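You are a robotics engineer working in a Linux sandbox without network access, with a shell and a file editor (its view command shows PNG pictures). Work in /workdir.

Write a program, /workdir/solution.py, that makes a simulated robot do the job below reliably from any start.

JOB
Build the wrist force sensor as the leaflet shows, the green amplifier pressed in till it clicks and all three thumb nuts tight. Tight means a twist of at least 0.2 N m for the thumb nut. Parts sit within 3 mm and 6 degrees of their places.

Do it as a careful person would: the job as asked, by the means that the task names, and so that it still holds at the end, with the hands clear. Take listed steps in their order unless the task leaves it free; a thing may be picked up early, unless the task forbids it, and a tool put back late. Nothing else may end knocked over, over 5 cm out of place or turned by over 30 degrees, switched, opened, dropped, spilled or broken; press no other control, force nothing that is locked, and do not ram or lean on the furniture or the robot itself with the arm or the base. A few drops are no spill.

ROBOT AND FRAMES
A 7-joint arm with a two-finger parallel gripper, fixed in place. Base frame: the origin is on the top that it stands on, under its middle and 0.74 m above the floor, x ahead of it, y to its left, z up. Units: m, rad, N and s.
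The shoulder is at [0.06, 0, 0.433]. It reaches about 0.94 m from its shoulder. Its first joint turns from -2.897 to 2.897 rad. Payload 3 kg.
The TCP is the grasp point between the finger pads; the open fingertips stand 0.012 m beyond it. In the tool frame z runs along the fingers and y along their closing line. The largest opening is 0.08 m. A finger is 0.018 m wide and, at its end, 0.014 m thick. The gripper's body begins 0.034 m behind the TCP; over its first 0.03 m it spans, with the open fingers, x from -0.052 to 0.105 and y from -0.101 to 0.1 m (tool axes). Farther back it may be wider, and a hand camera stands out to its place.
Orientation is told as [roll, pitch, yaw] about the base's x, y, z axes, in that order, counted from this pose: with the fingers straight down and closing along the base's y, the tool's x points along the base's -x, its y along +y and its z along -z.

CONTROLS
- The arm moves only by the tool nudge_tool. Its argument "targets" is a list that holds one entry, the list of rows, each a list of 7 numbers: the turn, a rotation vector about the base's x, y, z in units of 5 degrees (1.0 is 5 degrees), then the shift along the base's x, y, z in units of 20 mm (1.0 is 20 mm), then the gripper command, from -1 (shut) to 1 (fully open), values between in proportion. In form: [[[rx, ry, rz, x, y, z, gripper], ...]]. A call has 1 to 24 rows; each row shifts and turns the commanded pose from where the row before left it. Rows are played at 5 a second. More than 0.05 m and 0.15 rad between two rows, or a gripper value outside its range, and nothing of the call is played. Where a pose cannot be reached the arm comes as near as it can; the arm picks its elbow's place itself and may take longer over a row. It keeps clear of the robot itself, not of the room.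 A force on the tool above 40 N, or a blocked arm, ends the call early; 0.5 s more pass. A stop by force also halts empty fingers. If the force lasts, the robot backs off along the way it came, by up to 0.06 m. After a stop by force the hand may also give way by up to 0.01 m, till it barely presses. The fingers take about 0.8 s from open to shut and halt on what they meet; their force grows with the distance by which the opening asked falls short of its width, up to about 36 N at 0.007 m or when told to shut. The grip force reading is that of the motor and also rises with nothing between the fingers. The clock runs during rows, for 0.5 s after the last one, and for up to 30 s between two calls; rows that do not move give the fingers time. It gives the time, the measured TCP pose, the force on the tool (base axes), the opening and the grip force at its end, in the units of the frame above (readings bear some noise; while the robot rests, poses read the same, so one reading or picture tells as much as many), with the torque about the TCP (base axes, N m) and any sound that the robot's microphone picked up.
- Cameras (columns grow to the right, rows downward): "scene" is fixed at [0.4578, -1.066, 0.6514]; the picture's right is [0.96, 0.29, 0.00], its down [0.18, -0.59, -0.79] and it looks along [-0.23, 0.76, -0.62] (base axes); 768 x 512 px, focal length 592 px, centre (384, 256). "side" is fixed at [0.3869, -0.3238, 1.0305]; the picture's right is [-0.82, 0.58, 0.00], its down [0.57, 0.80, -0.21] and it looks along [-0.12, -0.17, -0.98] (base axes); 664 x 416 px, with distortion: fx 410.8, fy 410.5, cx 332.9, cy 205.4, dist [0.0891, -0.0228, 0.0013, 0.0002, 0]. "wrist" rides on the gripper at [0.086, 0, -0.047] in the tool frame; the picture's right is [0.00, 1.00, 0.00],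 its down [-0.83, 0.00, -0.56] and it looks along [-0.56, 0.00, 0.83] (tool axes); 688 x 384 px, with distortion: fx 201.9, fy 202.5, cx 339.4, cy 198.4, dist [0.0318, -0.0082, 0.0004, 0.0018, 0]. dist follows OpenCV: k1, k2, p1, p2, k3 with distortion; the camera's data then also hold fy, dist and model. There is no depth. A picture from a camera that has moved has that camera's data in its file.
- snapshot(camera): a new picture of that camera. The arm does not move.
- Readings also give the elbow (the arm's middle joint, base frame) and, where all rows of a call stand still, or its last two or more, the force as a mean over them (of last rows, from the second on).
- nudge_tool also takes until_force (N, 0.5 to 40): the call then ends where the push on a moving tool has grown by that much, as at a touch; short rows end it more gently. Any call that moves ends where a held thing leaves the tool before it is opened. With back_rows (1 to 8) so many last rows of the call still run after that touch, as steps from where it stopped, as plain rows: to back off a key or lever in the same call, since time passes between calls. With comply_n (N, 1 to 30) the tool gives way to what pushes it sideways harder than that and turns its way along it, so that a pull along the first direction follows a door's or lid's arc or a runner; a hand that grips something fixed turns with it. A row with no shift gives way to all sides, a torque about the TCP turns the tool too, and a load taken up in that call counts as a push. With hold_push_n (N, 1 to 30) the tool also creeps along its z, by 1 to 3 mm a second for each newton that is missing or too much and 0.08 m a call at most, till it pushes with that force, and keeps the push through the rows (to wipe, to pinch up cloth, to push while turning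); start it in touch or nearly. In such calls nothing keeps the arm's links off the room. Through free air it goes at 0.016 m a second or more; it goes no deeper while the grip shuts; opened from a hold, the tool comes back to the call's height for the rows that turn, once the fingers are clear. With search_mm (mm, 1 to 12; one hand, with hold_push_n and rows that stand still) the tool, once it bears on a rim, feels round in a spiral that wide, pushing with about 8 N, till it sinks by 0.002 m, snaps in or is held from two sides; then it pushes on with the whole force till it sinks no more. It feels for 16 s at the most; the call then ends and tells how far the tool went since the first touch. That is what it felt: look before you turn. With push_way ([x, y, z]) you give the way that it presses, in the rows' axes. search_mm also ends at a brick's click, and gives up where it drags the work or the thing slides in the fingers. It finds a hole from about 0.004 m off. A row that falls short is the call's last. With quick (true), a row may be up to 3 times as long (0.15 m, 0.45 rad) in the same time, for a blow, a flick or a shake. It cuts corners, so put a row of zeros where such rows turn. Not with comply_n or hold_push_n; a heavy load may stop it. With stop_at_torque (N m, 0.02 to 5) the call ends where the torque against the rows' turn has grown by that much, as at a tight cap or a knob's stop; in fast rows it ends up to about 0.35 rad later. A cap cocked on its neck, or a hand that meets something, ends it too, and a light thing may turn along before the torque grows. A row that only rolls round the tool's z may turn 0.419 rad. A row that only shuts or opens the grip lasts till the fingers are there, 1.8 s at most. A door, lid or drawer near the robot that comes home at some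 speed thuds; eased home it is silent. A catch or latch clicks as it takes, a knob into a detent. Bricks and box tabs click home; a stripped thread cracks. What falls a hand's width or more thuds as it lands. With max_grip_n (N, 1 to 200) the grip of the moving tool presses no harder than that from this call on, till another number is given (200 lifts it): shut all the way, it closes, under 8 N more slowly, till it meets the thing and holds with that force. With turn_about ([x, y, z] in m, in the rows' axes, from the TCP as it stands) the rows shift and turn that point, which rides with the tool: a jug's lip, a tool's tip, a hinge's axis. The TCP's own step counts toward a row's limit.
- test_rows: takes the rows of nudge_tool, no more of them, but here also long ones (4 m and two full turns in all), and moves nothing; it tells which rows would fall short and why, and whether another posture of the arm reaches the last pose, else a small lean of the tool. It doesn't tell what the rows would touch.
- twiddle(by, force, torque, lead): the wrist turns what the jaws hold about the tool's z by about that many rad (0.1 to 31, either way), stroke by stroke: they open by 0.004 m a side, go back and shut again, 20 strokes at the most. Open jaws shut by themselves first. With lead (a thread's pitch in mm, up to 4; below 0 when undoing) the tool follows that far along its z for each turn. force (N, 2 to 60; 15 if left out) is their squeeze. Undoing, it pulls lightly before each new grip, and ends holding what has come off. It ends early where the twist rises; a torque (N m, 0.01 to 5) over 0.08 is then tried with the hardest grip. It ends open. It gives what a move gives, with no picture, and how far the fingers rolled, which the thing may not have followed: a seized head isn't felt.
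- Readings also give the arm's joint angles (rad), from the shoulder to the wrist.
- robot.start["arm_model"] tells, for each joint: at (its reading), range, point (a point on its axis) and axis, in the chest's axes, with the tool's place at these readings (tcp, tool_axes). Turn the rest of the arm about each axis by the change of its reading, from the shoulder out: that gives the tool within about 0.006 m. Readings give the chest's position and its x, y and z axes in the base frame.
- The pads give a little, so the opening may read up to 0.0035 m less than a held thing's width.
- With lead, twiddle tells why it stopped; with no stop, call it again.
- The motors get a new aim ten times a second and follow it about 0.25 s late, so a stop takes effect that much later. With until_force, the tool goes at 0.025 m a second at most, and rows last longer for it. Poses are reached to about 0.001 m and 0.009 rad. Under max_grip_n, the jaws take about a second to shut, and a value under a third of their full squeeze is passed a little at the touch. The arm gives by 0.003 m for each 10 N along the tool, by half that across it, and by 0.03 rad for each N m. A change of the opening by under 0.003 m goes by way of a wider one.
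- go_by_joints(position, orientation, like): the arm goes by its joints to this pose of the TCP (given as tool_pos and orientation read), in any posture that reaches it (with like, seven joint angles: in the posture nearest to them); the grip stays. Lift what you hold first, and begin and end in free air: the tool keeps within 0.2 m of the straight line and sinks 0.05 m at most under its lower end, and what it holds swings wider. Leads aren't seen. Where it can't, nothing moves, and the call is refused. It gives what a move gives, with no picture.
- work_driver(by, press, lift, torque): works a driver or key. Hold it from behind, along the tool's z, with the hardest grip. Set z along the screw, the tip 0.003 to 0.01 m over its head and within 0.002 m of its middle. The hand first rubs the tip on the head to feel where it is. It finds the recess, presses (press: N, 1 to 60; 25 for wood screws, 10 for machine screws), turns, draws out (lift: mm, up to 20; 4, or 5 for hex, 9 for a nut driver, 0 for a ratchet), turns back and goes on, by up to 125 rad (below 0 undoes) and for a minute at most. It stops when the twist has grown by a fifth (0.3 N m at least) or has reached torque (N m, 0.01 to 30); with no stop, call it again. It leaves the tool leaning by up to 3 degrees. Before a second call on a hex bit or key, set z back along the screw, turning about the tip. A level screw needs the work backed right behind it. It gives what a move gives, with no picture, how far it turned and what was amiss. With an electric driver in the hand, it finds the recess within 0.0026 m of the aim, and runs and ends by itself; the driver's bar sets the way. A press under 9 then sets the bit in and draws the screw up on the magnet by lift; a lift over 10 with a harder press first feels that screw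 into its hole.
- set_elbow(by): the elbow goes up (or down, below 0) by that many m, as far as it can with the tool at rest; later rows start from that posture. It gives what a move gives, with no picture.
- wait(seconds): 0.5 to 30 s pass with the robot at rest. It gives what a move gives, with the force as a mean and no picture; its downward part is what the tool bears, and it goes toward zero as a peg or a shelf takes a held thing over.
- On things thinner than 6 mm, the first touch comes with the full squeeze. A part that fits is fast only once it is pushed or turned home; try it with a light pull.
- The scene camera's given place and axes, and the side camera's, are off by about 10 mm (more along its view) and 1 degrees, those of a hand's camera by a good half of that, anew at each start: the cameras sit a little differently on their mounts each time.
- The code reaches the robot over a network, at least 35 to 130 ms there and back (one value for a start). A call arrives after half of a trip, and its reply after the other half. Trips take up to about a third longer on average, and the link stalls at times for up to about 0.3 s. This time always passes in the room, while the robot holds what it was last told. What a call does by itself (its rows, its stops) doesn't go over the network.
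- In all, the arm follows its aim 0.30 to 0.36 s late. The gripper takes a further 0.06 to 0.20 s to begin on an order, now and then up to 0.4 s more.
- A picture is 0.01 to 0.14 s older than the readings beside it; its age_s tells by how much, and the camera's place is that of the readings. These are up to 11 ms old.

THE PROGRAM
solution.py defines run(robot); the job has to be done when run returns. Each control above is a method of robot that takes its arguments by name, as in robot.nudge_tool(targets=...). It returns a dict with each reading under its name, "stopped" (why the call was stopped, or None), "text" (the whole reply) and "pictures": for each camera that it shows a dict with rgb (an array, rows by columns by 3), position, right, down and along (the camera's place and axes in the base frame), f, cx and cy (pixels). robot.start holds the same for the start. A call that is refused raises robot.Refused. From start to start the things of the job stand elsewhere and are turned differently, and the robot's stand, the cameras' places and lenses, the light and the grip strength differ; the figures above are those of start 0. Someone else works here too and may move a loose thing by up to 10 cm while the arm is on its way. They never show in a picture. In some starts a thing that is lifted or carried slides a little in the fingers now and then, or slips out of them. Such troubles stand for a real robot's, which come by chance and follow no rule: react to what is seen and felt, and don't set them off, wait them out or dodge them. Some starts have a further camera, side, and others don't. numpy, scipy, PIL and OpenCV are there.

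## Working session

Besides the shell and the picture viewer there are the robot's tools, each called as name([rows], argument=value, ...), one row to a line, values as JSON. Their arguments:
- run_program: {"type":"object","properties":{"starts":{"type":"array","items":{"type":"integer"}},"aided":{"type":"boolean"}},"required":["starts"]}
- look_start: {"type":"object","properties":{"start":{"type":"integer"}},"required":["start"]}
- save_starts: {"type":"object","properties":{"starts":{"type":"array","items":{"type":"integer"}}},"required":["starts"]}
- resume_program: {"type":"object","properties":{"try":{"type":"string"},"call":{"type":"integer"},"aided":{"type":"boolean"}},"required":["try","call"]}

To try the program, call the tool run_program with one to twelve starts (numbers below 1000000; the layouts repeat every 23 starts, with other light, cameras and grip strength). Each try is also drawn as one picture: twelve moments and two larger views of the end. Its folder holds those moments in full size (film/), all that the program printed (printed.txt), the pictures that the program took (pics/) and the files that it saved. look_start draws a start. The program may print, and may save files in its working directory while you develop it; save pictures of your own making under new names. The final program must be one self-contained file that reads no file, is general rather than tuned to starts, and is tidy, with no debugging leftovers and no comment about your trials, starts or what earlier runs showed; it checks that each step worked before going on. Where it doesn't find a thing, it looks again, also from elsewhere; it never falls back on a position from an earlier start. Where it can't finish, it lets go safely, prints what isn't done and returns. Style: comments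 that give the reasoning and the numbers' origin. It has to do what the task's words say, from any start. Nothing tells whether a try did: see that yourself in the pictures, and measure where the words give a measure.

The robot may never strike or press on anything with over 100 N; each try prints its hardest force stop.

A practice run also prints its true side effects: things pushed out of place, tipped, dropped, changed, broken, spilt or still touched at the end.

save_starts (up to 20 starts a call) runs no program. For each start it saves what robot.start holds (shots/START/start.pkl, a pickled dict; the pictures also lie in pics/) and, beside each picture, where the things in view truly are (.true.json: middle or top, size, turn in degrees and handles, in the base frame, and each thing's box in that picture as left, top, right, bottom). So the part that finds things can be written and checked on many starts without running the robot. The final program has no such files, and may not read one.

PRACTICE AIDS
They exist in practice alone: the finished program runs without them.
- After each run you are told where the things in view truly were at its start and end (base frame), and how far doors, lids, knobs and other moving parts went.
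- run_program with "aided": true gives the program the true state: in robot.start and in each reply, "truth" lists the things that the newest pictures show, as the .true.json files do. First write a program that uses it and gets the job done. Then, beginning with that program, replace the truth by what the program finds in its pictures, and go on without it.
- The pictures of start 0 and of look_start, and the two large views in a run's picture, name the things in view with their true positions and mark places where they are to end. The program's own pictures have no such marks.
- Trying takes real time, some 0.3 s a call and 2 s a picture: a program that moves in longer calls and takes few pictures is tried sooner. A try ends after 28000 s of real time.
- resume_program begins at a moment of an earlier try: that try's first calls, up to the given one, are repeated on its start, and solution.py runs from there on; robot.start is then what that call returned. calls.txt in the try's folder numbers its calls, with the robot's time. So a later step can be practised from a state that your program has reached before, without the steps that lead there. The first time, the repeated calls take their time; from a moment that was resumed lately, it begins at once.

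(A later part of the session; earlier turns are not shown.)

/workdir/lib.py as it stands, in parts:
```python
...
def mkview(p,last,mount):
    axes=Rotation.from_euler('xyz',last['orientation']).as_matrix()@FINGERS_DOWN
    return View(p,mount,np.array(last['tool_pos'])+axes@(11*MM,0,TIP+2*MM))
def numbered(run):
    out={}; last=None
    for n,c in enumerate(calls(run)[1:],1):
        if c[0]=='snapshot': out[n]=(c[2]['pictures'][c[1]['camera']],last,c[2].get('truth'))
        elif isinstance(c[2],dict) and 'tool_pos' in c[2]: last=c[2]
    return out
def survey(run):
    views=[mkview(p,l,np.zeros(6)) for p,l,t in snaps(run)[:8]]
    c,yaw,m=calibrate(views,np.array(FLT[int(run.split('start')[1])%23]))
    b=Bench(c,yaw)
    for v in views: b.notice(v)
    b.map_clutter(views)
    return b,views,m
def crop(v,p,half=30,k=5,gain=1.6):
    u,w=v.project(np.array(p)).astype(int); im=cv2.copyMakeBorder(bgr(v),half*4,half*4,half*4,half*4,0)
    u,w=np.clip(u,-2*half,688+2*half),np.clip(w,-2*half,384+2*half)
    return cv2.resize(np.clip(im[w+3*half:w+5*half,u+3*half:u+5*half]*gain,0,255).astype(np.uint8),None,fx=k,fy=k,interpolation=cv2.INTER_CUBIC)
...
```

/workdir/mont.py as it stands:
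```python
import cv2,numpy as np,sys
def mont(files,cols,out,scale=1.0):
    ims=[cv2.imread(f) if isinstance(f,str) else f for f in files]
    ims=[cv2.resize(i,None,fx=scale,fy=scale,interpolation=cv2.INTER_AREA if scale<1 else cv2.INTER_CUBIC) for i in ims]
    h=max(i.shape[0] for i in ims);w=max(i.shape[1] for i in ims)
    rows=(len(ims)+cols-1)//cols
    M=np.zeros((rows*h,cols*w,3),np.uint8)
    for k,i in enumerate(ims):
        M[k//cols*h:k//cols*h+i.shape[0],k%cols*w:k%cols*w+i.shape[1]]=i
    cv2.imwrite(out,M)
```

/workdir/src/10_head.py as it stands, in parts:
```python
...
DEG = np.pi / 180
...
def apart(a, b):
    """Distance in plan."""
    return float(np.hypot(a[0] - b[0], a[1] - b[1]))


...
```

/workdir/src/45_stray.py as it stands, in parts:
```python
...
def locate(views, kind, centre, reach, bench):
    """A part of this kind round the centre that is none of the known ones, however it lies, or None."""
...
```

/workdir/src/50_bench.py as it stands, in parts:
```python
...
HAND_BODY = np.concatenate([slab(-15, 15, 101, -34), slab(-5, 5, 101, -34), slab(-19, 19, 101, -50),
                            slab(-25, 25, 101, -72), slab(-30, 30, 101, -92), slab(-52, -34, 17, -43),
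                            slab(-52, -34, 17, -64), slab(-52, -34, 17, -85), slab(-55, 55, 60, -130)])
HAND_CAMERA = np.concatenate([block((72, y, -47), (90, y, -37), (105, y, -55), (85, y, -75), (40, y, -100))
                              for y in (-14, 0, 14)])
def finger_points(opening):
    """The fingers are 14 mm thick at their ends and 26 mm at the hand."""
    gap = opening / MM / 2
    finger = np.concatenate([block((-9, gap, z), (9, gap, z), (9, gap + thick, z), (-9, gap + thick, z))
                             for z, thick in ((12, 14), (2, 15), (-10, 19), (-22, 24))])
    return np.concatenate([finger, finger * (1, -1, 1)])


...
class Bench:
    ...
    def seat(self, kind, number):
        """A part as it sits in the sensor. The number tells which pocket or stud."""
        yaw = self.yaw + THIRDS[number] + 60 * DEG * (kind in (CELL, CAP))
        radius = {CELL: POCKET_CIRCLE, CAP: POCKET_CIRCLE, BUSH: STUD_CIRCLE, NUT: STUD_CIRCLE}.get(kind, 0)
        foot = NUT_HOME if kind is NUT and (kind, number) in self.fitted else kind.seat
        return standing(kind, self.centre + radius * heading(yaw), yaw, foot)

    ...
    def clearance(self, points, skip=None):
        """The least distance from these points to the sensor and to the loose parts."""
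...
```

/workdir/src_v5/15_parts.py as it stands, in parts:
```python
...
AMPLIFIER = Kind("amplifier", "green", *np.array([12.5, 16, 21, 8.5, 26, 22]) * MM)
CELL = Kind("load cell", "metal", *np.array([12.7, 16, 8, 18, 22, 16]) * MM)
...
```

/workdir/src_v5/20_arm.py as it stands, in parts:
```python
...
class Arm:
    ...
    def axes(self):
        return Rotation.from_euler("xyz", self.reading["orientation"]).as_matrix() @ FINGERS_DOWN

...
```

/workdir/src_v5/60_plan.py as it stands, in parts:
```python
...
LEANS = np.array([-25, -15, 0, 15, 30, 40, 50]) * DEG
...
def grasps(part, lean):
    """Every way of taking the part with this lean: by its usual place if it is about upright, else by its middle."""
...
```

```bash
cd /workdir; ls runs/031_start10; grep -v '^ *$' runs/031_start10/out.txt | cut -c1-220 | head -120
```

```text
calls.pkl
calls.txt
film
film.png
out.txt
pics
printed.txt
solution.py
RES start 10
 #1 go_by 4.8 (4) [273.8, -460.3, 348.0] [0.0, -0.1, -155.2] F [0.2, 0.1, 1.4] w 80.0 q [-1.0, -0.0, -0.1, 2.3, -0.0, 0.8, 1.6] 
 #2 go_by 5.9 (4) [274.0, -460.2, 309.5] [0.0, -0.1, -155.1] F [0.2, -0.3, 0.2] w 80.0 q [-1.0, 0.1, -0.1, 2.3, 0.0, 0.7, 1.6] 
 #3 wait 6.9 (6) [274.0, -460.2, 309.7] [0.0, -0.1, -155.1] F [0.05, 0.12, 0.06] w 80.0 q [-1.0, 0.1, -0.1, 2.3, 0.0, 0.7, 1.6] 
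 #4 snap wrist
 #5 go_by 9.9 (10) [312.4, -354.5, 310.3] [0.0, -0.1, -65.2] F [-1.2, 0.0, 0.6] w 80.0 q [-0.9, -0.1, -0.1, 2.6, -0.0, 0.7, 0.2] 
 #6 wait 10.9 (11) [312.3, -354.6, 310.2] [0.0, -0.1, -65.3] F [0.16, 0.11, -0.06] w 80.0 q [-0.9, -0.1, -0.1, 2.6, -0.0, 0.7, 0.2] 
 #7 snap wrist
 #8 go_by 14.4 (15) [207.5, -317.7, 309.4] [0.2, 0.3, 24.8] F [-0.4, 1.0, 0.2] w 80.0 q [-1.2, -0.4, 0.0, 2.8, 0.0, 0.7, -1.6] 
 #9 wait 15.4 (16) [207.5, -317.7, 309.4] [0.2, 0.2, 24.7] F [0.26, 0.08, -0.12] w 80.0 q [-1.2, -0.4, 0.0, 2.8, 0.0, 0.7, -1.6] 
 #10 snap wrist
 #11 go_by 18.9 (20) [167.7, -421.9, 309.8] [-0.1, -0.2, 114.8] F [-1.1, -0.1, -0.6] w 80.0 q [-1.3, -0.1, -0.1, 2.6, -0.0, 0.7, -3.3] 
 #12 wait 19.9 (21) [167.5, -421.8, 310.1] [-0.1, -0.1, 114.7] F [-0.03, -0.04, 0.2] w 80.0 q [-1.3, -0.1, -0.1, 2.6, -0.0, 0.7, -3.3] 
 #13 snap wrist
 #14 go_by 22.7 (26) [197.2, -410.6, 309.9] [-0.1, -0.2, 113.9] F [-1.2, 0.3, 0.8] w 80.0 q [-1.2, -0.1, -0.0, 2.6, -0.0, 0.7, -3.2] 
 #15 go_by 24.4 (27) [197.4, -411.1, 135.0] [0.1, -0.1, 113.9] F [-0.3, -0.1, -0.6] w 80.0 q [-1.3, 0.4, 0.0, 2.6, -0.0, 0.2, -3.2] 
 #16 nudge 25.5 (28) [197.6, -412.2, 105.8] [0.1, -0.1, 113.9] F [-0.6, 0.4, 0.0] w 80.0 q [-1.3, 0.4, 0.0, 2.6, -0.0, 0.1, -3.2] 
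 #17 wait 26.6 (29) [197.4, -411.9, 105.7] [0.1, -0.1, 113.9] F [0.12, 0.02, 0.14] w 80.0 q [-1.3, 0.4, 0.0, 2.6, -0.0, 0.1, -3.2] 
 #18 snap wrist
 #19 nudge 27.9 (32) [197.0, -411.1, 135.3] [0.1, -0.1, 113.9] F [0.2, -0.3, -0.3] w 80.0 q [-1.3, 0.4, 0.0, 2.6, -0.0, 0.2, -3.2] 
 #20 go_by 31.0 (34) [250.5, -431.2, 134.6] [0.0, 0.2, 23.9] F [0.4, 0.0, 0.1] w 80.0 q [-1.1, 0.4, -0.0, 2.5, 0.0, 0.3, -1.6] 
 #21 nudge 32.1 (36) [250.6, -431.6, 103.6] [0.0, 0.2, 24.0] F [-0.3, 0.1, 1.2] w 80.0 q [-1.1, 0.5, -0.0, 2.4, 0.0, 0.2, -1.6] 
 #22 wait 33.2 (36) [250.5, -431.5, 103.6] [0.0, 0.2, 24.0] F [0.18, 0.32, 0.09] w 80.0 q [-1.1, 0.5, -0.0, 2.4, 0.0, 0.2, -1.6] 
 #23 snap wrist
 #24 nudge 34.5 (39) [249.8, -430.0, 133.3] [0.0, 0.2, 24.0] F [0.3, -0.1, -0.6] w 80.0 q [-1.1, 0.4, -0.0, 2.5, 0.0, 0.3, -1.6] 
 #25 go_by 37.6 (41) [271.1, -379.0, 135.0] [-0.1, -0.1, -66.0] F [-0.8, 0.1, -0.4] w 80.0 q [-1.0, 0.4, -0.0, 2.6, 0.0, 0.2, 0.1] 
 #26 nudge 38.7 (42) [270.7, -378.8, 105.3] [-0.1, -0.1, -66.0] F [-1.0, -0.1, 0.1] w 80.0 q [-1.0, 0.4, -0.0, 2.6, 0.0, 0.1, 0.1] 
 #27 wait 39.8 (43) [270.6, -378.5, 105.2] [-0.1, -0.1, -66.0] F [-0.11, 0.23, -0.17] w 80.0 q [-1.0, 0.4, -0.0, 2.6, 0.0, 0.1, 0.1] 
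 #28 snap wrist
 #29 nudge 41.0 (46) [270.8, -378.8, 135.2] [-0.1, -0.1, -65.9] F [-0.4, -0.2, 0.0] w 80.0 q [-1.0, 0.4, -0.0, 2.6, 0.0, 0.2, 0.1] 
 #30 go_by 43.9 (48) [218.4, -358.3, 135.2] [-0.2, -0.2, -156.2] F [0.1, -0.3, -1.1] w 80.0 q [-1.1, 0.3, -0.0, 2.7, 0.0, 0.1, 1.5] 
 #31 nudge 45.0 (49) [218.0, -357.9, 104.2] [-0.2, -0.2, -156.1] F [-0.3, -0.1, 0.1] w 80.0 q [-1.1, 0.4, -0.0, 2.7, 0.1, 0.1, 1.5] 
 #32 wait 46.1 (50) [218.0, -357.7, 104.3] [-0.2, -0.2, -156.1] F [0.1, -0.04, 0.14] w 80.0 q [-1.1, 0.4, -0.0, 2.7, 0.1, 0.1, 1.5] 
 #33 snap wrist
RES flange [ 234.56 -394.7 ] 0.21705444584055705 [-1.2  7.2  9.   7.7  8.8 -1.9]
RES parts 15 [('late', [112.0, -638.0]), ('cell', [85.0, -190.0]), ('ring', [352.0, -548.0]), (' cap', [53.0, -308.0]), (' nut', [293.0, -127.0]), (' nut', [283.0, -187.0]), ('cell', [367.0, -386.0]), ('fier', [137.0, -3
RES ---- step amplifier 0 offset
RES plan amplifier [ 137.5 -355.     8. ] 0 [0. 0.] 0.031 0.4 [-1.4  0.3 -0.   2.8 -0.   0.1 -1.4]
 #34 nudge 51.2 (59) [218.0, -357.7, 104.2] [-0.2, -0.2, -156.1] F [-0.02, 0.09, -0.01] w 31.2 q [-1.1, 0.4, -0.0, 2.7, 0.1, 0.1, 1.5] 
 #35 nudge 52.4 (60) [217.4, -357.6, 134.9] [-0.2, -0.2, -156.1] F [-0.9, 0.6, -0.7] w 31.2 q [-1.1, 0.3, -0.0, 2.7, 0.1, 0.1, 1.5] 
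 #36 go_by 57.1 (63) [137.6, -354.9, 135.0] [0.0, -0.1, 0.2] F [-0.7, -0.4, 0.3] w 31.2 q [-1.4, 0.3, 0.0, 2.8, -0.0, 0.1, -1.3] 
 #37 nudge 58.3 (65) [137.8, -354.5, 93.9] [0.0, -0.2, 0.1] F [0.5, -0.3, -0.5] w 31.2 q [-1.4, 0.4, 0.0, 2.8, -0.0, -0.0, -1.3] 
 #38 wait 59.3 (65) [137.8, -354.2, 93.8] [0.0, -0.2, 0.1] F [-0.22, -0.17, -0.16] w 31.2 q [-1.4, 0.4, 0.0, 2.8, -0.0, -0.0, -1.3] 
 #39 snap wrist
 #40 nudge 60.8 (68) [137.8, -354.2, 93.9] [0.0, -0.2, 0.1] F [0.09, 0.09, 0.28] w 31.2 q [-1.4, 0.4, 0.0, 2.8, -0.0, -0.0, -1.3] 
 #41 nudge 62.1 (69) [137.2, -354.5, 94.6] [0.0, 0.0, 19.8] F [1.2, -0.4, -0.3] w 31.2 q [-1.4, 0.4, -0.0, 2.7, -0.2, -0.0, -1.5] 
 #42 nudge 65.8 (72) [137.3, -355.1, 20.4] [0.0, 0.0, 19.7] F [-0.2, 0.0, 0.0] w 31.2 q [-1.3, 0.7, -0.1, 2.6, -0.2, -0.2, -1.5] 
 #43 nudge 67.7 (74) [137.3, -355.0, 20.3] [0.0, 0.0, 19.7] F [-0.15, -0.01, -0.15] w 21.6 q [-1.3, 0.7, -0.1, 2.6, -0.2, -0.2, -1.5] 
RES grip amplifier 21.6 21.0 13.5
RES inject offset [0.75589403 3.01620458 0.        ]
 #44 nudge 70.1 (77) [137.2, -355.0, 56.7] [0.0, -0.1, 19.7] F [0.1, -0.1, -0.6] w 21.6 q [-1.4, 0.6, -0.0, 2.7, -0.2, -0.1, -1.5] 
RES way (9, [56, 56, 60, 78, 96, 96, 96, 96, 96])
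 #45 nudge 72.8 (80) [235.6, -396.9, 95.9] [0.1, -0.1, 0.2] F [-1.3, -0.2, -0.2] w 21.6 q [-1.1, 0.5, -0.0, 2.5, 0.1, 0.1, -1.2] 
 #46 nudge 75.3 (84) [235.7, -397.8, 49.4] [0.1, -0.1, 0.1] F [-0.3, -0.7, 0.4] w 21.6 q [-1.1, 0.6, -0.0, 2.5, 0.1, 0.0, -1.2] 
 #47 nudge 76.8 (86) [235.6, -397.7, 46.0] [0.1, -0.1, 0.1] F [0.0, -0.6, 0.7] w 21.6 q [-1.1, 0.6, 0.0, 2.5, 0.1, 0.0, -1.2] STOP
RES down amplifier [0.22 0.02 3.7 ] [ 0.  -0.6  0.7] False
 #48 nudge 77.9 (87) [235.6, -397.7, 46.1] [0.1, -0.1, 0.1] F [0.12, -0.24, 0.36] w 21.2 q [-1.1, 0.6, 0.0, 2.5, 0.1, 0.0, -1.2] 
 #49 nudge 83.5 (96) [234.6, -394.8, 42.3] [0.0, -0.1, 0.1] F [-0.85, 0.45, 8.11] w 21.2 q [-1.1, 0.7, 0.0, 2.5, 0.1, 0.0, -1.2] STOP the tool went since the first touch: [-0.001, 0.0033, -0.0037] heard: snap stopped in 
RES search amplifier [-0.78  2.92  0.  ] [-0.85  0.45  8.11] True
 #50 nudge 85.0 (98) [234.6, -394.8, 42.2] [0.0, -0.1, 0.1] F [0.08, -0.05, 0.13] w 28.0 q [-1.1, 0.7, 0.0, 2.5, 0.1, 0.0, -1.2] 
 #51 nudge 87.1 (100) [234.9, -393.0, 133.8] [0.1, -0.1, 0.1] F [0.4, -0.2, -0.3] w 28.0 q [-1.1, 0.4, -0.0, 2.6, 0.0, 0.2, -1.2] 
 #52 nudge 88.2 (101) [278.9, -393.1, 134.9] [0.1, 0.0, 0.1] F [1.0, 0.3, -1.3] w 28.0 q [-1.0, 0.4, -0.0, 2.5, 0.0, 0.2, -1.1] 
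 #53 wait 89.3 (101) [278.7, -393.2, 135.0] [0.0, -0.1, 0.1] F [0.19, -0.25, -0.01] w 28.0 q [-1.0, 0.4, -0.0, 2.5, 0.0, 0.2, -1.1] 
 #54 snap wrist
RES shows amplifier 0.86
RES recentre 1 [0.09 0.31 2.42] 0.7 0.74
RES fitted amplifier 0 89.3
RES ---- step load cell 0 sensor
RES plan load cell [ 340.3 -438.9    8. ] 0 [90.  0.] 0.018 0.45 [-1.   0.5 -0.   2.3 -0.   0.4 -2.6]
 #55 nudge 91.2 (105) [278.7, -393.2, 135.0] [0.0, -0.1, 0.1] F [-0.03, 0.24, -0.01] w 18.3 q [-1.0, 0.4, -0.0, 2.5, 0.0, 0.2, -1.1] 
 #56 go_by 94.0 (107) [339.9, -439.0, 135.2] [0.1, -0.1, 89.9] F [-0.2, 0.3, 0.0] w 18.3 q [-1.0, 0.5, 0.0, 2.3, -0.0, 0.4, -2.6] 
 #57 nudge 95.2 (108) [340.0, -439.1, 95.8] [0.2, -0.1, 89.8] F [-0.4, 0.3, -0.2] w 18.3 q [-1.0, 0.6, 0.0, 2.3, -0.0, 0.3, -2.5] 
 #58 wait 96.2 (109) [340.0, -439.1, 96.0] [0.1, -0.1, 89.8] F [-0.27, 0.14, -0.29] w 18.3 q [-1.0, 0.6, 0.0, 2.3, -0.0, 0.3, -2.5] 
 #59 snap wrist
 #60 nudge 97.6 (112) [340.0, -439.1, 96.0] [0.1, -0.1, 89.8] F [0.22, -0.02, -0.11] w 18.3 q [-1.0, 0.6, 0.0, 2.3, -0.0, 0.3, -2.5] 
 #61 nudge 98.6 (113) [339.6, -438.1, 95.8] [0.1, -0.1, 89.8] F [0.7, -0.9, -0.3] w 18.3 q [-1.0, 0.6, 0.0, 2.3, -0.0, 0.3, -2.5] 
 #62 nudge 101.9 (115) [339.7, -438.5, 31.7] [0.1, -0.1, 89.8] F [-0.6, -0.1, 0.3] w 18.3 q [-1.0, 0.8, 0.0, 2.2, -0.0, 0.2, -2.5] 
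 #63 nudge 103.8 (117) [340.3, -438.0, 31.5] [0.1, -0.1, 89.8] F [-0.13, 0.18, 0.08] w 6.4 q [-1.0, 0.8, 0.0, 2.2, -0.0, 0.2, -2.5] 
RES grip load cell 6.4 8.0 25.8
 #64 nudge 106.1 (120) [340.0, -438.7, 66.2] [0.1, 0.0, 89.8] F [0.5, -0.3, -0.7] w 6.6 q [-1.0, 0.7, 0.0, 2.2, -0.1, 0.2, -2.5] 
 #65 nudge 109.7 (123) [253.1, -362.5, 67.4] [-0.2, -0.1, 60.4] F [0.2, 0.8, -0.7] w 6.6 q [-1.0, 0.6, 0.0, 2.6, 0.2, 0.0, -2.3] 
 #66 nudge 111.0 (125) [253.2, -362.5, 67.4] [-0.3, -0.1, 60.4] F [0.33, -0.05, 0.08] w 18.5 q [-1.0, 0.6, 0.0, 2.6, 0.2, 0.0, -2.3] 
 #67 nudge 112.9 (126) [253.2, -362.5, 67.3] [-0.2, -0.1, 60.4] F [0.13, -0.04, 0.06] w 0.1 q [-1.0, 0.6, 0.0, 2.6, 0.2, 0.0, -2.3] 
RES DROPPED load cell [ 253. -362.   67.] 112.9
 #68 nudge 114.2 (127) [253.2, -362.5, 67.3] [-0.2, -0.1, 60.4] F [-0.18, -0.03, 0.1] w 8.0 q [-1.0, 0.6, 0.0, 2.6, 0.2, 0.0, -2.3] 
 #69 nudge 115.9 (128) [252.1, -362.1, 134.7] [-0.2, -0.1, 60.4] F [-0.6, 0.9, 0.5] w 8.0 q [-1.0, 0.3, -0.1, 2.7, 0.2, 0.2, -2.3] 
 #70 go_by 118.2 (130) [198.2, -411.0, 134.6] [-0.2, -0.1, 113.8] F [-0.2, 0.1, -1.5] w 8.0 q [-1.3, 0.4, 0.0, 2.6, -0.0, 0.2, -3.2] 
 #71 wait 119.2 (131) [198.2, -410.8, 134.5] [-0.2, -0.1, 113.6] F [0.14, 0.33, 0.2] w 8.0 q [-1.3, 0.4, 0.0, 2.6, -0.0, 0.2, -3.2] 
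 #72 snap wrist
 #73 go_by 122.5 (134) [250.3, -431.3, 134.8] [0.2, -0.1, 23.8] F [0.1, 0.2, -0.9] w 8.0 q [-1.2, 0.4, -0.0, 2.5, 0.0, 0.3, -1.6] 
 #74 wait 123.5 (135) [250.2, -431.2, 134.8] [0.2, -0.1, 23.8] F [0.11, 0.11, 0.05] w 8.0 q [-1.2, 0.4, -0.0, 2.5, 0.0, 0.3, -1.6] 
 #75 snap wrist
 #76 go_by 126.8 (139) [271.3, -378.9, 135.0] [-0.1, 0.0, -66.2] F [-0.3, 0.2, -0.3] w 8.0 q [-1.0, 0.4, -0.0, 2.6, 0.0, 0.2, 0.1] 
 #77 wait 127.9 (140) [271.3, -378.8, 134.9] [-0.1, 0.1, -66.1] F [-0.12, -0.02, -0.11] w 8.0 q [-1.0, 0.4, -0.0, 2.6, 0.0, 0.2, 0.1] 
 #78 snap wrist
 #79 go_by 130.9 (143) [218.3, -358.2, 134.8] [0.0, -0.2, -155.9] F [-0.7, 0.1, 0.5] w 8.0 q [-1.1, 0.3, -0.0, 2.7, 0.1, 0.1, 1.5] 
 #80 wait 132.0 (145) [218.3, -358.3, 134.8] [0.0, -0.2, -155.8] F [-0.14, 0.05, 0.07] w 8.0 q [-1.1, 0.3, -0.0, 2.7, 0.0, 0.1, 1.5] 
 #81 snap wrist
RES recentre 4 [0.07 0.3  0.51] 0.78 0.79
 #82 nudge 139.8 (157) [219.4, -358.3, 145.1] [0.0, -0.2, -155.8] F [0.1, -0.1, 0.4] w 8.0 q [-1.1, 0.3, -0.0, 2.7, 0.0, 0.2, 1.5] 
 #83 go_by 141.1 (159) [270.3, -397.6, 144.6] [-0.1, -0.2, -152.2] F [0.0, -0.8, -1.0] w 8.0 q [-1.1, 0.3, -0.0, 2.5, -0.0, 0.3, 1.6] 
 #84 wait 142.1 (160) [270.2, -397.6, 144.8] [0.1, -0.2, -152.3] F [-0.18, 0.13, 0.03] w 8.0 q [-1.1, 0.3, -0.0, 2.5, -0.0, 0.3, 1.6] 
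 #85 snap wrist
 #86 go_by 145.4 (163) [216.7, -380.5, 144.8] [-0.2, -0.2, -62.0] F [0.6, 0.7, -0.3] w 8.0 q [-1.2, 0.3, -0.0, 2.7, -0.0, 0.2, -0.1] 
 #87 wait 146.5 (164) [216.7, -380.5, 144.8] [-0.2, -0.2, -62.0] F [-0.02, -0.22, 0.2] w 8.0 q [-1.2, 0.3, -0.0, 2.7, -0.0, 0.2, -0.1] 
 #88 snap wrist
 #89 go_by 149.6 (168) [233.1, -326.7, 145.2] [-0.2, 0.0, 27.9] F [0.3, 0.5, 0.1] w 8.0 q [-1.1, 0.2, 0.0, 2.8, 0.0, 0.1, -1.6] 
 #90 wait 150.6 (169) [233.1, -326.8, 145.2] [-0.2, 0.0, 27.8] F [0.12, 0.08, -0.14] w 8.0 q [-1.1, 0.2, 0.0, 2.8, 0.0, 0.1, -1.6] 
 #91 snap wrist
 #92 go_by 153.7 (172) [287.2, -343.5, 145.1] [-0.1, -0.2, 117.9] F [-0.5, 0.5, -0.2] w 8.0 q [-1.0, 0.3, 0.0, 2.7, -0.0, 0.2, -3.0] 
 #93 wait 154.7 (173) [287.1, -343.4, 144.9] [-0.1, -0.2, 117.8] F [-0.04, -0.01, -0.1] w 8.0 q [-1.0, 0.3, 0.0, 2.7, 0.0, 0.2, -3.0] 
 #94 snap wrist
RES locate load cell [('cell', [254.4, -359.3, 30.9], 62, 0.64), ('cell', [195.0, -393.4, 25.4], 6, -0.26), ('cell', [280.7, -426.8, 8.2], 0, -0.08), ('cell', [285.5, -370.4, 8.2], 1, -0.1)]
RES truth [0.258, -0.357, 0.032] tilt 64 yaw 175.0 found [ 0.2544 -0.3593  0.0309] 62
RES plan load cell [ 367.2 -385.6    8. ] 0 [60.  0.] 0.018 0.4 [-0.9  0.4 -0.   2.4 -0.   0.3 -1.9]
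 #95 nudge 167.8 (193) [287.1, -343.3, 144.9] [-0.1, -0.2, 117.8] F [0.01, 0.06, -0.02] w 17.9 q [-1.0, 0.3, 0.0, 2.7, 0.0, 0.2, -3.0] 
 #96 go_by 170.2 (195) [367.1, -385.9, 135.0] [0.2, 0.0, 59.9] F [-0.6, 0.2, 0.6] w 17.9 q [-0.9, 0.4, 0.0, 2.4, -0.0, 0.3, -1.9] 
 #97 nudge 171.3 (196) [366.9, -384.6, 94.8] [0.2, 0.0, 60.0] F [-0.5, -0.6, 0.0] w 17.9 q [-0.9, 0.6, 0.0, 2.4, -0.0, 0.2, -1.9] 
 #98 wait 172.4 (196) [366.8, -384.5, 94.9] [0.1, 0.0, 60.0] F [-0.19, -0.13, -0.34] w 17.9 q [-0.9, 0.6, 0.0, 2.4, -0.0, 0.2, -1.9] 
 #99 snap wrist
```

```bash
cd /workdir; grep '^RES' runs/031_start10/out.txt | cut -c1-230 | sed -n 18,110p; cat inject.py
```

```text
RES recentre 4 [0.07 0.3  0.51] 0.78 0.79
RES locate load cell [('cell', [254.4, -359.3, 30.9], 62, 0.64), ('cell', [195.0, -393.4, 25.4], 6, -0.26), ('cell', [280.7, -426.8, 8.2], 0, -0.08), ('cell', [285.5, -370.4, 8.2], 1, -0.1)]
RES truth [0.258, -0.357, 0.032] tilt 64 yaw 175.0 found [ 0.2544 -0.3593  0.0309] 62
RES plan load cell [ 367.2 -385.6    8. ] 0 [60.  0.] 0.018 0.4 [-0.9  0.4 -0.   2.4 -0.   0.3 -1.9]
RES grip load cell 6.6 8.0 29.2
RES way (12, [66, 66, 66, 66, 66, 66, 66, 82, 82, 82, 82, 82])
RES down load cell [ 0.23 -1.37 28.8 ] [-0.7  0.  -0.4] True
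RES search load cell [ 1.03 -0.47 28.8 ] [-0.33 -0.37  7.42] True
RES way (12, [111, 93, 82, 82, 82, 66, 66, 66, 66, 66, 66, 66])
RES put down [ 362. -220.   30.] [60.  0.]
RES recentre 4 [0.08 0.44 0.54] 0.78 0.8
RES locate load cell [('cell', [362.1, -218.1, 8.1], 1, 0.8), ('cell', [494.1, -234.4, 16.6], 149, -0.31), ('cell', [486.4, -145.9, 15.7], 141, -0.82), ('cell', [471.9, -168.0, 14.8], 68, -1.32)]
RES truth [0.363, -0.219, 0.013] tilt 0 yaw 23.0 found [ 0.3621 -0.2181  0.0081] 1
RES plan load cell [ 362.1 -218.1    8.1] 1 [64.  0.] 0.018 0.41 [-0.6  0.3 -0.   2.8 -0.   0.1 -1.7]
RES grip load cell 6.4 8.0 26.3
RES way (12, [67, 67, 67, 67, 67, 67, 67, 82, 82, 82, 82, 82])
RES down load cell [ 0.09 -1.36 28.8 ] [ 0.3 -0.6  1. ] True
RES search load cell [ 0.59 -1.06 28.7 ] [-0.35 -0.73  7.44] True
RES way (13, [111, 93, 82, 82, 82, 67, 67, 67, 67, 67, 67, 67, 67])
RES put down [ 362. -219.   31.] [60.  0.]
RES recentre 4 [0.16 0.49 0.25] 0.79 0.79
RES locate load cell [('cell', [362.3, -216.2, 8.1], 0, 0.8), ('cell', [494.2, -235.2, 16.6], 149, -0.15), ('cell', [495.3, -166.3, 15.0], 58, -1.65), ('cell', [473.3, -166.2, 14.8], 65, -1.31)]
RES truth [0.363, -0.216, 0.013] tilt 0 yaw 20.0 found [ 0.3623 -0.2162  0.0081] 0
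RES plan load cell [ 362.3 -216.2    8.1] 0 [54.  0.] 0.018 0.41 [-0.6  0.3 -0.   2.8 -0.   0.1 -1.6]
RES grip load cell 6.9 8.0 13.6
RES way (12, [66, 66, 66, 66, 66, 66, 66, 82, 82, 82, 82, 82])
RES down load cell [-0.12 -0.23 28.7 ] [-0.6  0.2  1.3] True
RES search load cell [-0.52 -0.43 28.4 ] [-0.07 -0.54  7.41] True
RES way (12, [111, 93, 82, 82, 82, 66, 66, 66, 66, 66, 66, 66])
RES DROPPED load cell [ 363. -216.   63.] 438.3
RES locate load cell [('cell', [343.2, -244.2, 8.3], 1, 0.86), ('cell', [445.3, -191.8, 14.9], 135, -0.22), ('cell', [500.6, -117.3, 14.3], 110, -0.11), ('cell', [524.3, -261.3, 14.3], 127, 0.0)]
RES truth [0.344, -0.245, 0.013] tilt 0 yaw 17.0 found [ 0.3432 -0.2442  0.0083] 1
RES plan load cell [ 343.2 -244.2    8.3] 1 [66.  0.] 0.018 0.41 [-0.7  0.3 -0.   2.8 -0.   0.1 -1.9]
RES grip load cell 7.0 8.0 28.1
RES DROPPED load cell [ 342. -245.   57.] 498.9
RES locate load cell [('cell', [342.2, -244.3, 8.2], 1, 0.83), ('cell', [503.7, -282.0, 14.4], 128, -0.02), ('cell', [439.5, -208.0, 17.2], 156, -0.05), ('cell', [490.0, -136.7, 14.2], 108, -0.12)]
RES truth [0.342, -0.245, 0.013] tilt 0 yaw 15.0 found [ 0.3422 -0.2443  0.0082] 1
RES plan load cell [ 342.2 -244.3    8.2] 1 [54.  0.] 0.018 0.41 [-0.7  0.3 -0.   2.8 -0.   0.1 -1.6]
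RES grip load cell 6.5 8.0 28.1
RES way (10, [67, 67, 67, 67, 67, 82, 82, 82, 82, 82])
RES down load cell [ 0.32  0.82 28.5 ] [-0.1 -0.5  2.1] True
RES search load cell [ 0.42  0.92 28.  ] [-0.08  0.3   7.38] True
RES way (12, [110, 92, 82, 82, 82, 67, 67, 67, 67, 67, 67, 67])
RES put down [ 363. -219.   31.] [60.  0.]
RES recentre 4 [0.09 0.52 1.04] 0.78 0.78
RES locate load cell [('cell', [362.3, -216.6, 8.2], 1, 0.8), ('cell', [483.9, -233.9, 16.8], 151, -0.27), ('cell', [494.2, -165.8, 14.9], 64, -1.58), ('cell', [478.3, -165.6, 14.8], 67, -1.35)]
RES truth [0.363, -0.217, 0.013] tilt 0 yaw 17.0 found [ 0.3623 -0.2166  0.0082] 1
RES plan load cell [ 362.3 -216.6    8.2] 1 [61.  0.] 0.018 0.4 [-0.6  0.3 -0.   2.8 -0.   0.1 -1.7]
RES grip load cell 6.7 8.0 25.9
RES way (13, [67, 67, 67, 67, 67, 67, 67, 67, 82, 82, 82, 82, 82])
RES down load cell [ 0.25  0.23 28.9 ] [0.3 0.3 1.5] True
RES search load cell [ 0.45 -0.07 27.8 ] [-0.49  0.44  7.43] True
RES way (13, [110, 92, 82, 82, 82, 67, 67, 67, 67, 67, 67, 67, 67])
RES put down [ 363. -218.   31.] [60.  0.]
RES recentre 4 [0.22 0.4  0.53] 0.77 0.78
RES locate load cell [('cell', [362.7, -216.8, 8.2], 1, 0.81), ('cell', [493.7, -233.9, 16.7], 150, -0.21), ('cell', [490.7, -166.5, 15.0], 58, -1.57), ('cell', [470.2, -165.9, 14.7], 67, -1.33)]
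RES truth [0.363, -0.217, 0.013] tilt 0 yaw 17.0 found [ 0.3627 -0.2168  0.0082] 1
RES plan load cell [ 362.7 -216.8    8.2] 1 [55.  0.] 0.018 0.41 [-0.6  0.3 -0.   2.8 -0.   0.1 -1.6]
RES grip load cell 6.9 8.0 28.2
RES way (12, [66, 66, 66, 66, 66, 66, 66, 82, 82, 82, 82, 82])
RES down load cell [-0.43 -0.43 28.6 ] [-0.3 -0.6  1.2] True
RES search load cell [-0.03 -0.63 28.  ] [-0.32  0.3   7.43] True
RES way (13, [110, 92, 82, 82, 82, 66, 66, 66, 66, 66, 66, 66, 66])
RES put down [ 363. -218.   30.] [60.  0.]
RES recentre 4 [0.15 0.29 0.71] 0.8 0.8
RES locate load cell [('cell', [362.2, -216.2, 8.2], 1, 0.81), ('cell', [494.4, -234.9, 16.7], 150, -0.24), ('cell', [484.7, -165.6, 14.8], 66, -1.48), ('cell', [474.2, -200.3, 9.0], 5, -0.86)]
RES truth [0.363, -0.217, 0.013] tilt 0 yaw 17.0 found [ 0.3622 -0.2162  0.0082] 1
RES plan load cell [ 362.2 -216.2    8.2] 1 [65.  0.] 0.018 0.41 [-0.6  0.3 -0.   2.8 -0.   0.1 -1.8]
RES grip load cell 7.3 8.0 13.1
RES way (13, [67, 67, 67, 67, 67, 67, 67, 67, 82, 82, 82, 82, 82])
RES down load cell [ 0.25 -0.67 28.4 ] [-0.3  0.3  0.8] True
RES search load cell [ 1.15  1.23 27.4 ] [-0.34  0.1   7.33] True
RES way (13, [110, 92, 82, 82, 82, 67, 67, 67, 67, 67, 67, 67, 67])
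RES put down [ 363. -218.   31.] [60.  0.]
RES recentre 4 [0.11 0.37 0.53] 0.77 0.77
RES locate load cell [('cell', [362.1, -218.3, 8.1], 1, 0.82), ('cell', [493.5, -235.3, 16.6], 149, -0.26), ('cell', [491.2, -167.2, 15.0], 58, -1.57), ('cell', [471.5, -166.8, 14.7], 68, -1.33)]
RES truth [0.362, -0.219, 0.013] tilt 0 yaw 18.0 found [ 0.3621 -0.2183  0.0081] 1
RES plan load cell [ 362.1 -218.3    8.1] 1 [56.  0.] 0.018 0.41 [-0.6  0.3 -0.   2.8 -0.   0.1 -1.6]
RES grip load cell 6.9 8.0 28.4
RES way (12, [66, 66, 66, 66, 66, 66, 66, 82, 82, 82, 82, 82])
RES down load cell [-0.67  0.08 28.8 ] [ 0.4 -0.2  2.4] True
RES search load cell [-0.67  0.88 27.8 ] [-0.17  0.07  7.38] True
RES way (13, [110, 92, 82, 82, 82, 66, 66, 66, 66, 66, 66, 66, 66])
RES put down [ 363. -218.   30.] [60.  0.]
RES recentre 4 [0.16 0.42 0.71] 0.79 0.79
RES locate load cell [('cell', [361.8, -217.3, 8.0], 0, 0.81), ('cell', [494.7, -234.8, 16.7], 150, -0.33), ('cell', [487.2, -143.7, 12.4], 23, -0.88), ('cell', [470.2, -165.3, 14.8], 67, -1.32)]
RES truth [0.362, -0.218, 0.013] tilt 0 yaw 16.0 found [ 0.3618 -0.2173  0.008 ] 0
RES plan load cell [ 361.8 -217.3    8. ] 0 [55.  0.] 0.018 0.41 [-0.6  0.3 -0.   2.8 -0.   0.1 -1.6]
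RES grip load cell 7.3 8.0 13.9
RES way (12, [66, 66, 66, 66, 66, 66, 66, 82, 82, 82, 82, 82])
RES down load cell [ 2.00e-02 -9.40e-01  2.87e+01] [-0.3 -0.8  1.8] True
RES search load cell [ 0.72 -0.64 27.9 ] [-0.31  0.07  7.45] True
RES way (13, [110, 92, 82, 82, 82, 66, 66, 66, 66, 66, 66, 66, 66])

STARTS=__STARTS__
INJECT=__INJECT__
def start_no(robot):
    for i,p in STARTS.items():
        if np.abs(np.array(robot.start['tool_pos'])-p).max()<0.0006: return i
class DevBuilder(Builder):
    def setup(s, seed, styles):
        s.rng=np.random.default_rng(seed); s.styles=styles; s.todo=None
    def install(s, kind, number):
        s.todo=s.rng.choice(s.styles)
        if kind is NUT and INJECT.get('nonuts'): raise Trouble('dev stop')
        if kind in LARGE and s.todo=='tumble': s.todo='low'
        s.lie = s.todo=='notcaught'
        if kind in LARGE and s.todo in('side','flip'): s.todo='none'
        if s.todo in ('side','flip'): s.topple(kind,s.todo=='flip')
        P('RES ---- step',kind.name,number,s.todo)
        Builder.install(s,kind,number)
    def start_thread(s):
        r=Builder.start_thread(s)
        if s.lie: s.lie=False; P('RES inject notcaught',r); return False
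        return r
    def topple(s,kind,flip):
        P('RES ---- topple',kind.name,flip)
        try:
            found=s.approach(*s.choose(kind,0.0))
            if not found: return
            part=found[0]
            for n in range(1+flip):
                s.bench.parts.remove(part)
                if n==0 or kind is BUSH or True: part=Part(kind,part.middle,part.axes*(1,-1,-1),np.inf)
                s.bench.parts.append(part)
                g=plan_grasp(s.bench,s.arm,part,s.rng.uniform(-3,3))
                found=g and s.approach(part,g)
                if not found or not s.take(*found): return
                s.seek(kind,s.put_down().xy)
                part=s.bench.parts[-1]
                if part.kind is not kind or part.stands: return
        except Dropped:
            s.let_go(); s.seek(kind,s.arm.at[:2])
    def choose(s, kind, yaw):
        if s.todo=='blocked':
            s.todo=None; g=plan_grasp.__globals__; real=g['plan_grasp']
            g['plan_grasp']=lambda b,a,p,y: None if p.kind is kind else real(b,a,p,y)
            try: r=Builder.choose(s,kind,yaw); P('RES inject blocked ->',r[0].kind.name); return r
            except Trouble: pass
            finally: g['plan_grasp']=real
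        return Builder.choose(s,kind,yaw)
    def drop(s):
        a=s.arm; a.holding=None; a.jaw=float(np.clip((a.width+0.012)/0.04-1,-1,1)); a.pause(); a.jaw=-1.0; a.pause(); raise Dropped
    def insert(s, seat):
        a=s.arm; todo,s.todo=s.todo,None
        if todo=='offset':
            d=s.rng.uniform(1.5,3.2)*MM*np.r_[heading(s.rng.uniform(0,7)),0]; P('RES inject offset',d*1000); s.held=Part(s.held.kind,s.held.middle+d,s.held.axes)
        if todo in ('low','sensor','tumble'):
            s.lift()
            for yaw in sorted(hand_yaws(seat, s.held), key=lambda yaw: abs(wrap(yaw - yaw_and_lean(a.aim_axes)[0]))):
                way=low_way(s.bench,a,s.held,seat.middle-attitude(yaw)@s.held.middle,attitude(yaw))
                if way: break
            if way:
                n=len(way)-int(s.rng.integers(0,4)) if todo=='sensor' else int(s.rng.integers(1,max(2,len(way)-5)))
                a.follow(way[:n],step=0.026)
                if todo=='tumble':
                    a.rise(0.1); a.move(a.aim,attitude(yaw_and_lean(a.aim_axes)[0],s.rng.choice([-50,50,60])*DEG))
                s.drop()
        return Builder.insert(s,seat)
def dev_builder(robot):
    i=start_no(robot); P('RES start',i)
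    if i not in INJECT: return Builder(robot)
    b=DevBuilder(robot); b.setup(i+INJECT.get('seed',0),INJECT[i]); return b
import glob as _glob
def _resume_survey(s):
    ds=[_pk.load(open(f,'rb')) for f in _glob.glob('/workdir/bench_*.pkl')]
    d=min(ds,key=lambda d:apart(d['centre'],s.arm.at)+np.abs(d.get('_key',0)))
    b=s.bench=Bench(d['centre'],d['yaw']); b.__dict__.update(d); s.mount=d['_mount']
    b.fitted=list(STEPS[:RESUME]); left=[k for k,_ in STEPS[RESUME:]]
    b.parts=[standing(KINDS[k],xy) for k,xy in d['_parts'] if KINDS[k] in left]
    s.arm.kinematics.open_side=polar(b.centre)[1]; s.arm.snapped=True; s.arm.open(0.034)
RESUME=INJECT.get('resume')
if RESUME:
    Builder.survey=_resume_survey; _inst=Builder.install
    Builder.install=lambda s,k,n: None if (k,n) in s.bench.fitted else _inst(s,k,n)
if 'exp' in INJECT: exec(open('/workdir/'+INJECT['exp']).read())
```

```bash
cd /workdir; cat lib.py | head -120; cat mk.sh; cat final.sh; cat t20.py
```

```text
import glob,pickle,json,time,sys
exec(''.join(open(f).read() for f in sorted(glob.glob('/workdir/src/*.py'))))
from mont import mont
P=print
def start(i): return pickle.load(open(f'/workdir/shots/{i}/start.pkl','rb'))
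def calls(run):
    f=open(f'/workdir/runs/{run}/calls.pkl','rb'); out=[pickle.load(f)]
    while True:
        try: out.append(pickle.load(f))
        except (EOFError,pickle.UnpicklingError): return out
def bgr(v): return np.ascontiguousarray(v.rgb[:,:,::-1]).astype(np.uint8)
FLT={i:(0.235,-0.395) for i in range(23)}; FLT.update({2:(.395,.235),19:(.395,.235),18:(.345,.285),6:(.395,.185),4:(.355,-.285),9:(.355,-.285),21:(.355,-.285)})
def snaps(run):
    out=[]; last=None
    for c in calls(run)[1:]:
        if c[0]=='snapshot': out.append((c[2]['pictures'][c[1]['camera']],last,c[2].get('truth')))
        elif isinstance(c[2],dict) and 'tool_pos' in c[2]: last=c[2]
    return out
def mkview(p,last,mount):
    axes=Rotation.from_euler('xyz',last['orientation']).as_matrix()@FINGERS_DOWN
    return View(p,mount,np.array(last['tool_pos'])+axes@(11*MM,0,TIP+2*MM))
def numbered(run):
    out={}; last=None
    for n,c in enumerate(calls(run)[1:],1):
        if c[0]=='snapshot': out[n]=(c[2]['pictures'][c[1]['camera']],last,c[2].get('truth'))
        elif isinstance(c[2],dict) and 'tool_pos' in c[2]: last=c[2]
    return out
def survey(run):
    views=[mkview(p,l,np.zeros(6)) for p,l,t in snaps(run)[:8]]
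    c,yaw,m=calibrate(views,np.array(FLT[int(run.split('start')[1])%23]))
    b=Bench(c,yaw)
    for v in views: b.notice(v)
    b.map_clutter(views)
    return b,views,m
def crop(v,p,half=30,k=5,gain=1.6):
    u,w=v.project(np.array(p)).astype(int); im=cv2.copyMakeBorder(bgr(v),half*4,half*4,half*4,half*4,0)
    u,w=np.clip(u,-2*half,688+2*half),np.clip(w,-2*half,384+2*half)
    return cv2.resize(np.clip(im[w+3*half:w+5*half,u+3*half:u+5*half]*gain,0,255).astype(np.uint8),None,fx=k,fy=k,interpolation=cv2.INTER_CUBIC)
def pics(run):
    """views of an unaided run, by picture number"""
    out={}
    for f in sorted(glob.glob(f'/workdir/runs/{run}/pics/*_wrist.json'),key=lambda f:int(f.split('/')[-1].split('_')[0]))[1:]:
        out[int(f.split('/')[-1].split('_')[0])]=f
    return out
def pview(f,mount=np.zeros(6)):
    d=json.load(open(f)); d['rgb']=cv2.imread(f[:-5]+'.png')[:,:,::-1]
    C=np.transpose([d['right'],d['down'],d['along']]); Ct=np.transpose([[0,1,0],[-0.83,0,-0.56],[-0.56,0,0.83]])
    axes=Rotation.from_matrix(C@np.linalg.inv(Ct)).as_matrix(); tcp=np.array(d['position'])-axes@(0.086,0,-0.047)
    v=View(d,mount,tcp+axes@(11*MM,0,TIP+2*MM)); v.tcp=tcp; v.tool=axes; return v
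def psurvey(run):
    F=pics(run); views=[pview(f) for f in list(F.values())[:8]]
    c,yaw,m=calibrate(views,np.array(FLT[int(run.split('start')[1])%23]))
    b=Bench(c,yaw)
    for v in views: b.notice(v)
    for v in views: b.forget_gone(v)
    b.map_clutter(views)
    return b,F,m
cd /workdir; cat src/*.py dev.py > solution.py
python - "$1" <<'P'
import pickle,sys
S={i:pickle.load(open(f'/workdir/shots/{i}/start.pkl','rb'))['tool_pos'] for i in range(23)}
open('/workdir/solution.py','a').write(open('/workdir/inject.py').read().replace('__STARTS__',repr(S)).replace('__INJECT__',sys.argv[1] or '{}'))
P
python -m py_compile solution.py
cd /workdir; cat src/*.py | grep -v '#DEV$' > solution.py; python -m py_compile solution.py
python - <<'P'
import ast,re,collections
s=open('/workdir/solution.py').read(); t=ast.parse(s)
for i,l in enumerate(s.split('\n'),1):
    if len(l)>120 or l!=l.rstrip(): print('line',i,len(l),l[:60])
use=collections.Counter()
for n in ast.walk(t):
    if isinstance(n,ast.Name) and isinstance(n.ctx,ast.Load): use[n.id]+=1
    if isinstance(n,ast.Attribute) and isinstance(n.ctx,ast.Load): use[n.attr]+=1
for n in ast.walk(t):
    names=[]
    if isinstance(n,(ast.FunctionDef,ast.ClassDef)): names=[n.name]
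    if isinstance(n,ast.Name) and isinstance(n.ctx,ast.Store): names=[n.id]
    if isinstance(n,ast.Attribute) and isinstance(n.ctx,ast.Store): names=[n.attr]
    if isinstance(n,(ast.Import,ast.ImportFrom)): names=[a.asname or a.name for a in n.names]
    for x in names:
        if not use[x] and x not in('_','__init__','run'): print('unused',x,n.lineno)
for f in ast.walk(t):
    if isinstance(f,ast.FunctionDef):
        loads={n.id for n in ast.walk(f) if isinstance(n,ast.Name) and isinstance(n.ctx,ast.Load)}
        for x in {n.id for n in ast.walk(f) if isinstance(n,ast.Name) and isinstance(n.ctx,ast.Store)}|{a.arg for a in f.args.args}:
            if x not in loads and x not in('_','self'): print('unused local',x,f.name)
print(len(s.split('\n')),'lines', re.findall(r'\bP\(|truth|open\(["\']|DEV',s))
P
# replays every 4-view look of a run through locate, for the kind that was being sought
from lib import *
import re,lib
NAMES={'amplifier module':AMPLIFIER,'load cell':CELL,'load cap':CAP,'housing ring':RING,'tool plate':PLATE,'preload bush':BUSH,'thumb nut':NUT}
def cases(run,limit=99):
    N=numbered(run); b,_,m=survey(run); sn=[]; n=0
    for l in open(f'runs/{run}/out.txt'):
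        if 'snap wrist' in l: sn.append(int(l.split()[0][1:]))
        elif l.startswith('RES fitted'):
            k=[k for k in KINDS if k.name in l][0]; b.fitted.append((k,int(l.split()[-2]))); sn=[]
        elif l.startswith('RES locate'):
            k=[k for k in KINDS if l.startswith('RES locate '+k.name)][0]
            ks=[x for x in sn[-4:] if x in N]; sn=[]
            if len(ks)<3: continue
            views=[mkview(*N[x][:2],m) for x in ks]; T={}
            for x in ks:
                t=N[x][2]; t=t['things'] if isinstance(t,dict) else t
                for u in t or []:
                    if u['name'] in NAMES: T[tuple(u['centre'])]=u
            yield ks,k,views,b,list(T.values()),np.mean([N[x][1]['tool_pos'] for x in ks],axis=0)
            n+=1
            if n>=limit: return
if __name__=='__main__':
  lib.P=lambda *a:None
  for run in sys.argv[2:]:
    for ks,k,views,b,T,c in cases(run,int(sys.argv[1])):
        mine=[t for t in T if NAMES[t['name']] is k and not any(kk is k and apart(b.seat(kk,n).xy,t['centre'])<0.006 for kk,n in b.fitted)]
        if not mine: continue
        tgt=min(mine,key=lambda t:apart(t['centre'],c))
        b.parts=[standing(NAMES[t['name']],t['centre']) for t in T if t is not tgt and t['foot_top_z'][0]<0.002 and apart(t['centre'],tgt['centre'])>0.005]
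        res=[]
        for pr in (0,0.02):
            lib.PRIOR=pr; t0=time.time()
            p=locate(views,k,c[:2],0.2 if c[2]<0.25 else 0.33,b)
            res.append('None' if p is None else f'{np.round((p.middle-tgt["centre"])*1000,1)} tilt {p.tilt/DEG:.0f}')
        print(run[4:],ks[0],k.name,'z %.2f'%c[2],'d %.2f'%apart(tgt['centre'],c),'true',tgt['centre'],tgt['tilt'],'|',' | '.join(res),'%.1fs'%(time.time()-t0))
```

```bash
cd /workdir; cat > t60.py <<'E'
from lib import *
import lib
run='031_start10'
N=numbered(run); b,_,m=survey(run)
ims=[]
for ks in ([85,88,91,94],):
    views=[mkview(*N[k][:2],m) for k in ks]
    ims+=[crop(v,(0.254,-0.36,0.03),40,4) for v in views]
ks=sorted(N)[-8:-4]
views2=[mkview(*N[k][:2],m) for k in ks]
ims+=[crop(v,(0.254,-0.36,0.03),40,4) for v in views2]
cv2.imwrite('v/a.png',np.vstack([np.hstack(ims[:4]),np.hstack(ims[4:])]))
for k in (94,ks[-1]):
    t=N[k][2]; t=t['things'] if isinstance(t,dict) else t
    for u in t:
        if 'cell' in u['name']: print(k,u)
b.fitted=[(AMPLIFIER,0)]
b.parts=[p for p in b.parts if p.kind is not AMPLIFIER and apart(p.xy,(0.340,-0.439))>0.01]
p=locate(views,CELL,np.array([0.253,-0.362]),0.2,b)
print(p.middle,p.axes[:,2],b.seat(CELL,0).middle)
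b.parts.append(p)
n=0
for lean in LEANS:
    for g in grasps(p,lean):
        way = np.linspace(g.tcp, g.hover, 7)[[0, 1, 2, 4, 6], None]
        f,bo,ca=((piece @ g.axes.T + way).reshape(-1, 3) for piece in (finger_points(g.opening), HAND_BODY, HAND_CAMERA))
        print(round(lean/DEG),round(g.yaw/DEG),round(g.opening*1000),round(g.tcp[2]*1000),'fing',round(b.clearance(f,p)*1000,1),'bulk',round(b.clearance(np.r_[bo,ca])*1000,1))
E
python t60.py
```

```text
94 {'name': 'load cell', 'centre': [0.086, -0.188, 0.013], 'size': [0.025, 0.025, 0.025], 'yaw': 99.0, 'tilt': 0, 'foot_top_z': [0.0, 0.025]}
94 {'name': 'load cell', 'centre': [0.367, -0.386, 0.013], 'size': [0.025, 0.025, 0.025], 'yaw': 25.0, 'tilt': 0, 'foot_top_z': [0.0, 0.025]}
94 {'name': 'load cell', 'centre': [0.258, -0.357, 0.032], 'size': [0.025, 0.025, 0.025], 'yaw': 175.0, 'tilt': 64, 'foot_top_z': [0.012, 0.053]}
630 {'name': 'load cell', 'centre': [0.086, -0.188, 0.013], 'size': [0.025, 0.025, 0.025], 'yaw': 99.0, 'tilt': 0, 'foot_top_z': [0.0, 0.025]}
630 {'name': 'load cell', 'centre': [0.361, -0.218, 0.013], 'size': [0.025, 0.025, 0.025], 'yaw': 14.0, 'tilt': 0, 'foot_top_z': [0.0, 0.025]}
630 {'name': 'load cell', 'centre': [0.254, -0.362, 0.029], 'size': [0.025, 0.025, 0.025], 'yaw': -41.0, 'tilt': 0, 'foot_top_z': [0.016, 0.041]}
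RES locate load cell [('cell', [254.6, -359.3, 30.9], 62, 0.66), ('cell', [195.1, -393.5, 25.7], 7, -0.28), ('cell', [280.8, -426.4, 8.1], 0, -0.08), ('cell', [261.6, -406.3, 38.5], 3, -0.26)]
[ 0.25456985 -0.35933623  0.03090712] [0.6270171  0.62688492 0.46245524] [ 0.25344685 -0.36172808  0.024     ]
-25 45 35 41 fing 0.0 bulk 0.0
-25 45 30 41 fing 0.0 bulk 0.0
-25 225 35 41 fing 4.2 bulk 8.3
-25 225 30 41 fing 4.2 bulk 8.3
-15 45 35 40 fing 0.0 bulk 0.1
-15 45 30 40 fing 0.0 bulk 0.1
-15 225 35 40 fing 1.9 bulk 1.2
-15 225 30 40 fing 3.8 bulk 1.2
0 45 35 38 fing 0.0 bulk 0.6
0 45 30 38 fing 0.0 bulk 0.6
0 225 35 38 fing 0.0 bulk 0.6
0 225 30 38 fing 0.0 bulk 0.6
15 45 35 40 fing 1.9 bulk 1.2
15 45 30 40 fing 3.8 bulk 1.2
15 225 35 40 fing 0.0 bulk 0.1
15 225 30 40 fing 0.0 bulk 0.1
30 45 35 41 fing 4.2 bulk 11.9
30 45 30 41 fing 4.2 bulk 11.9
30 225 35 41 fing 0.0 bulk 0.0
30 225 30 41 fing 0.0 bulk 0.0
40 45 35 41 fing 4.2 bulk 19.0
40 45 30 41 fing 4.2 bulk 19.0
40 225 35 41 fing 0.0 bulk 0.0
40 225 30 41 fing 0.0 bulk 0.0
50 45 35 41 fing 4.2 bulk 18.7
50 45 30 41 fing 4.2 bulk 18.7
50 225 35 41 fing 0.0 bulk 0.0
50 225 30 41 fing 0.0 bulk 0.0
```

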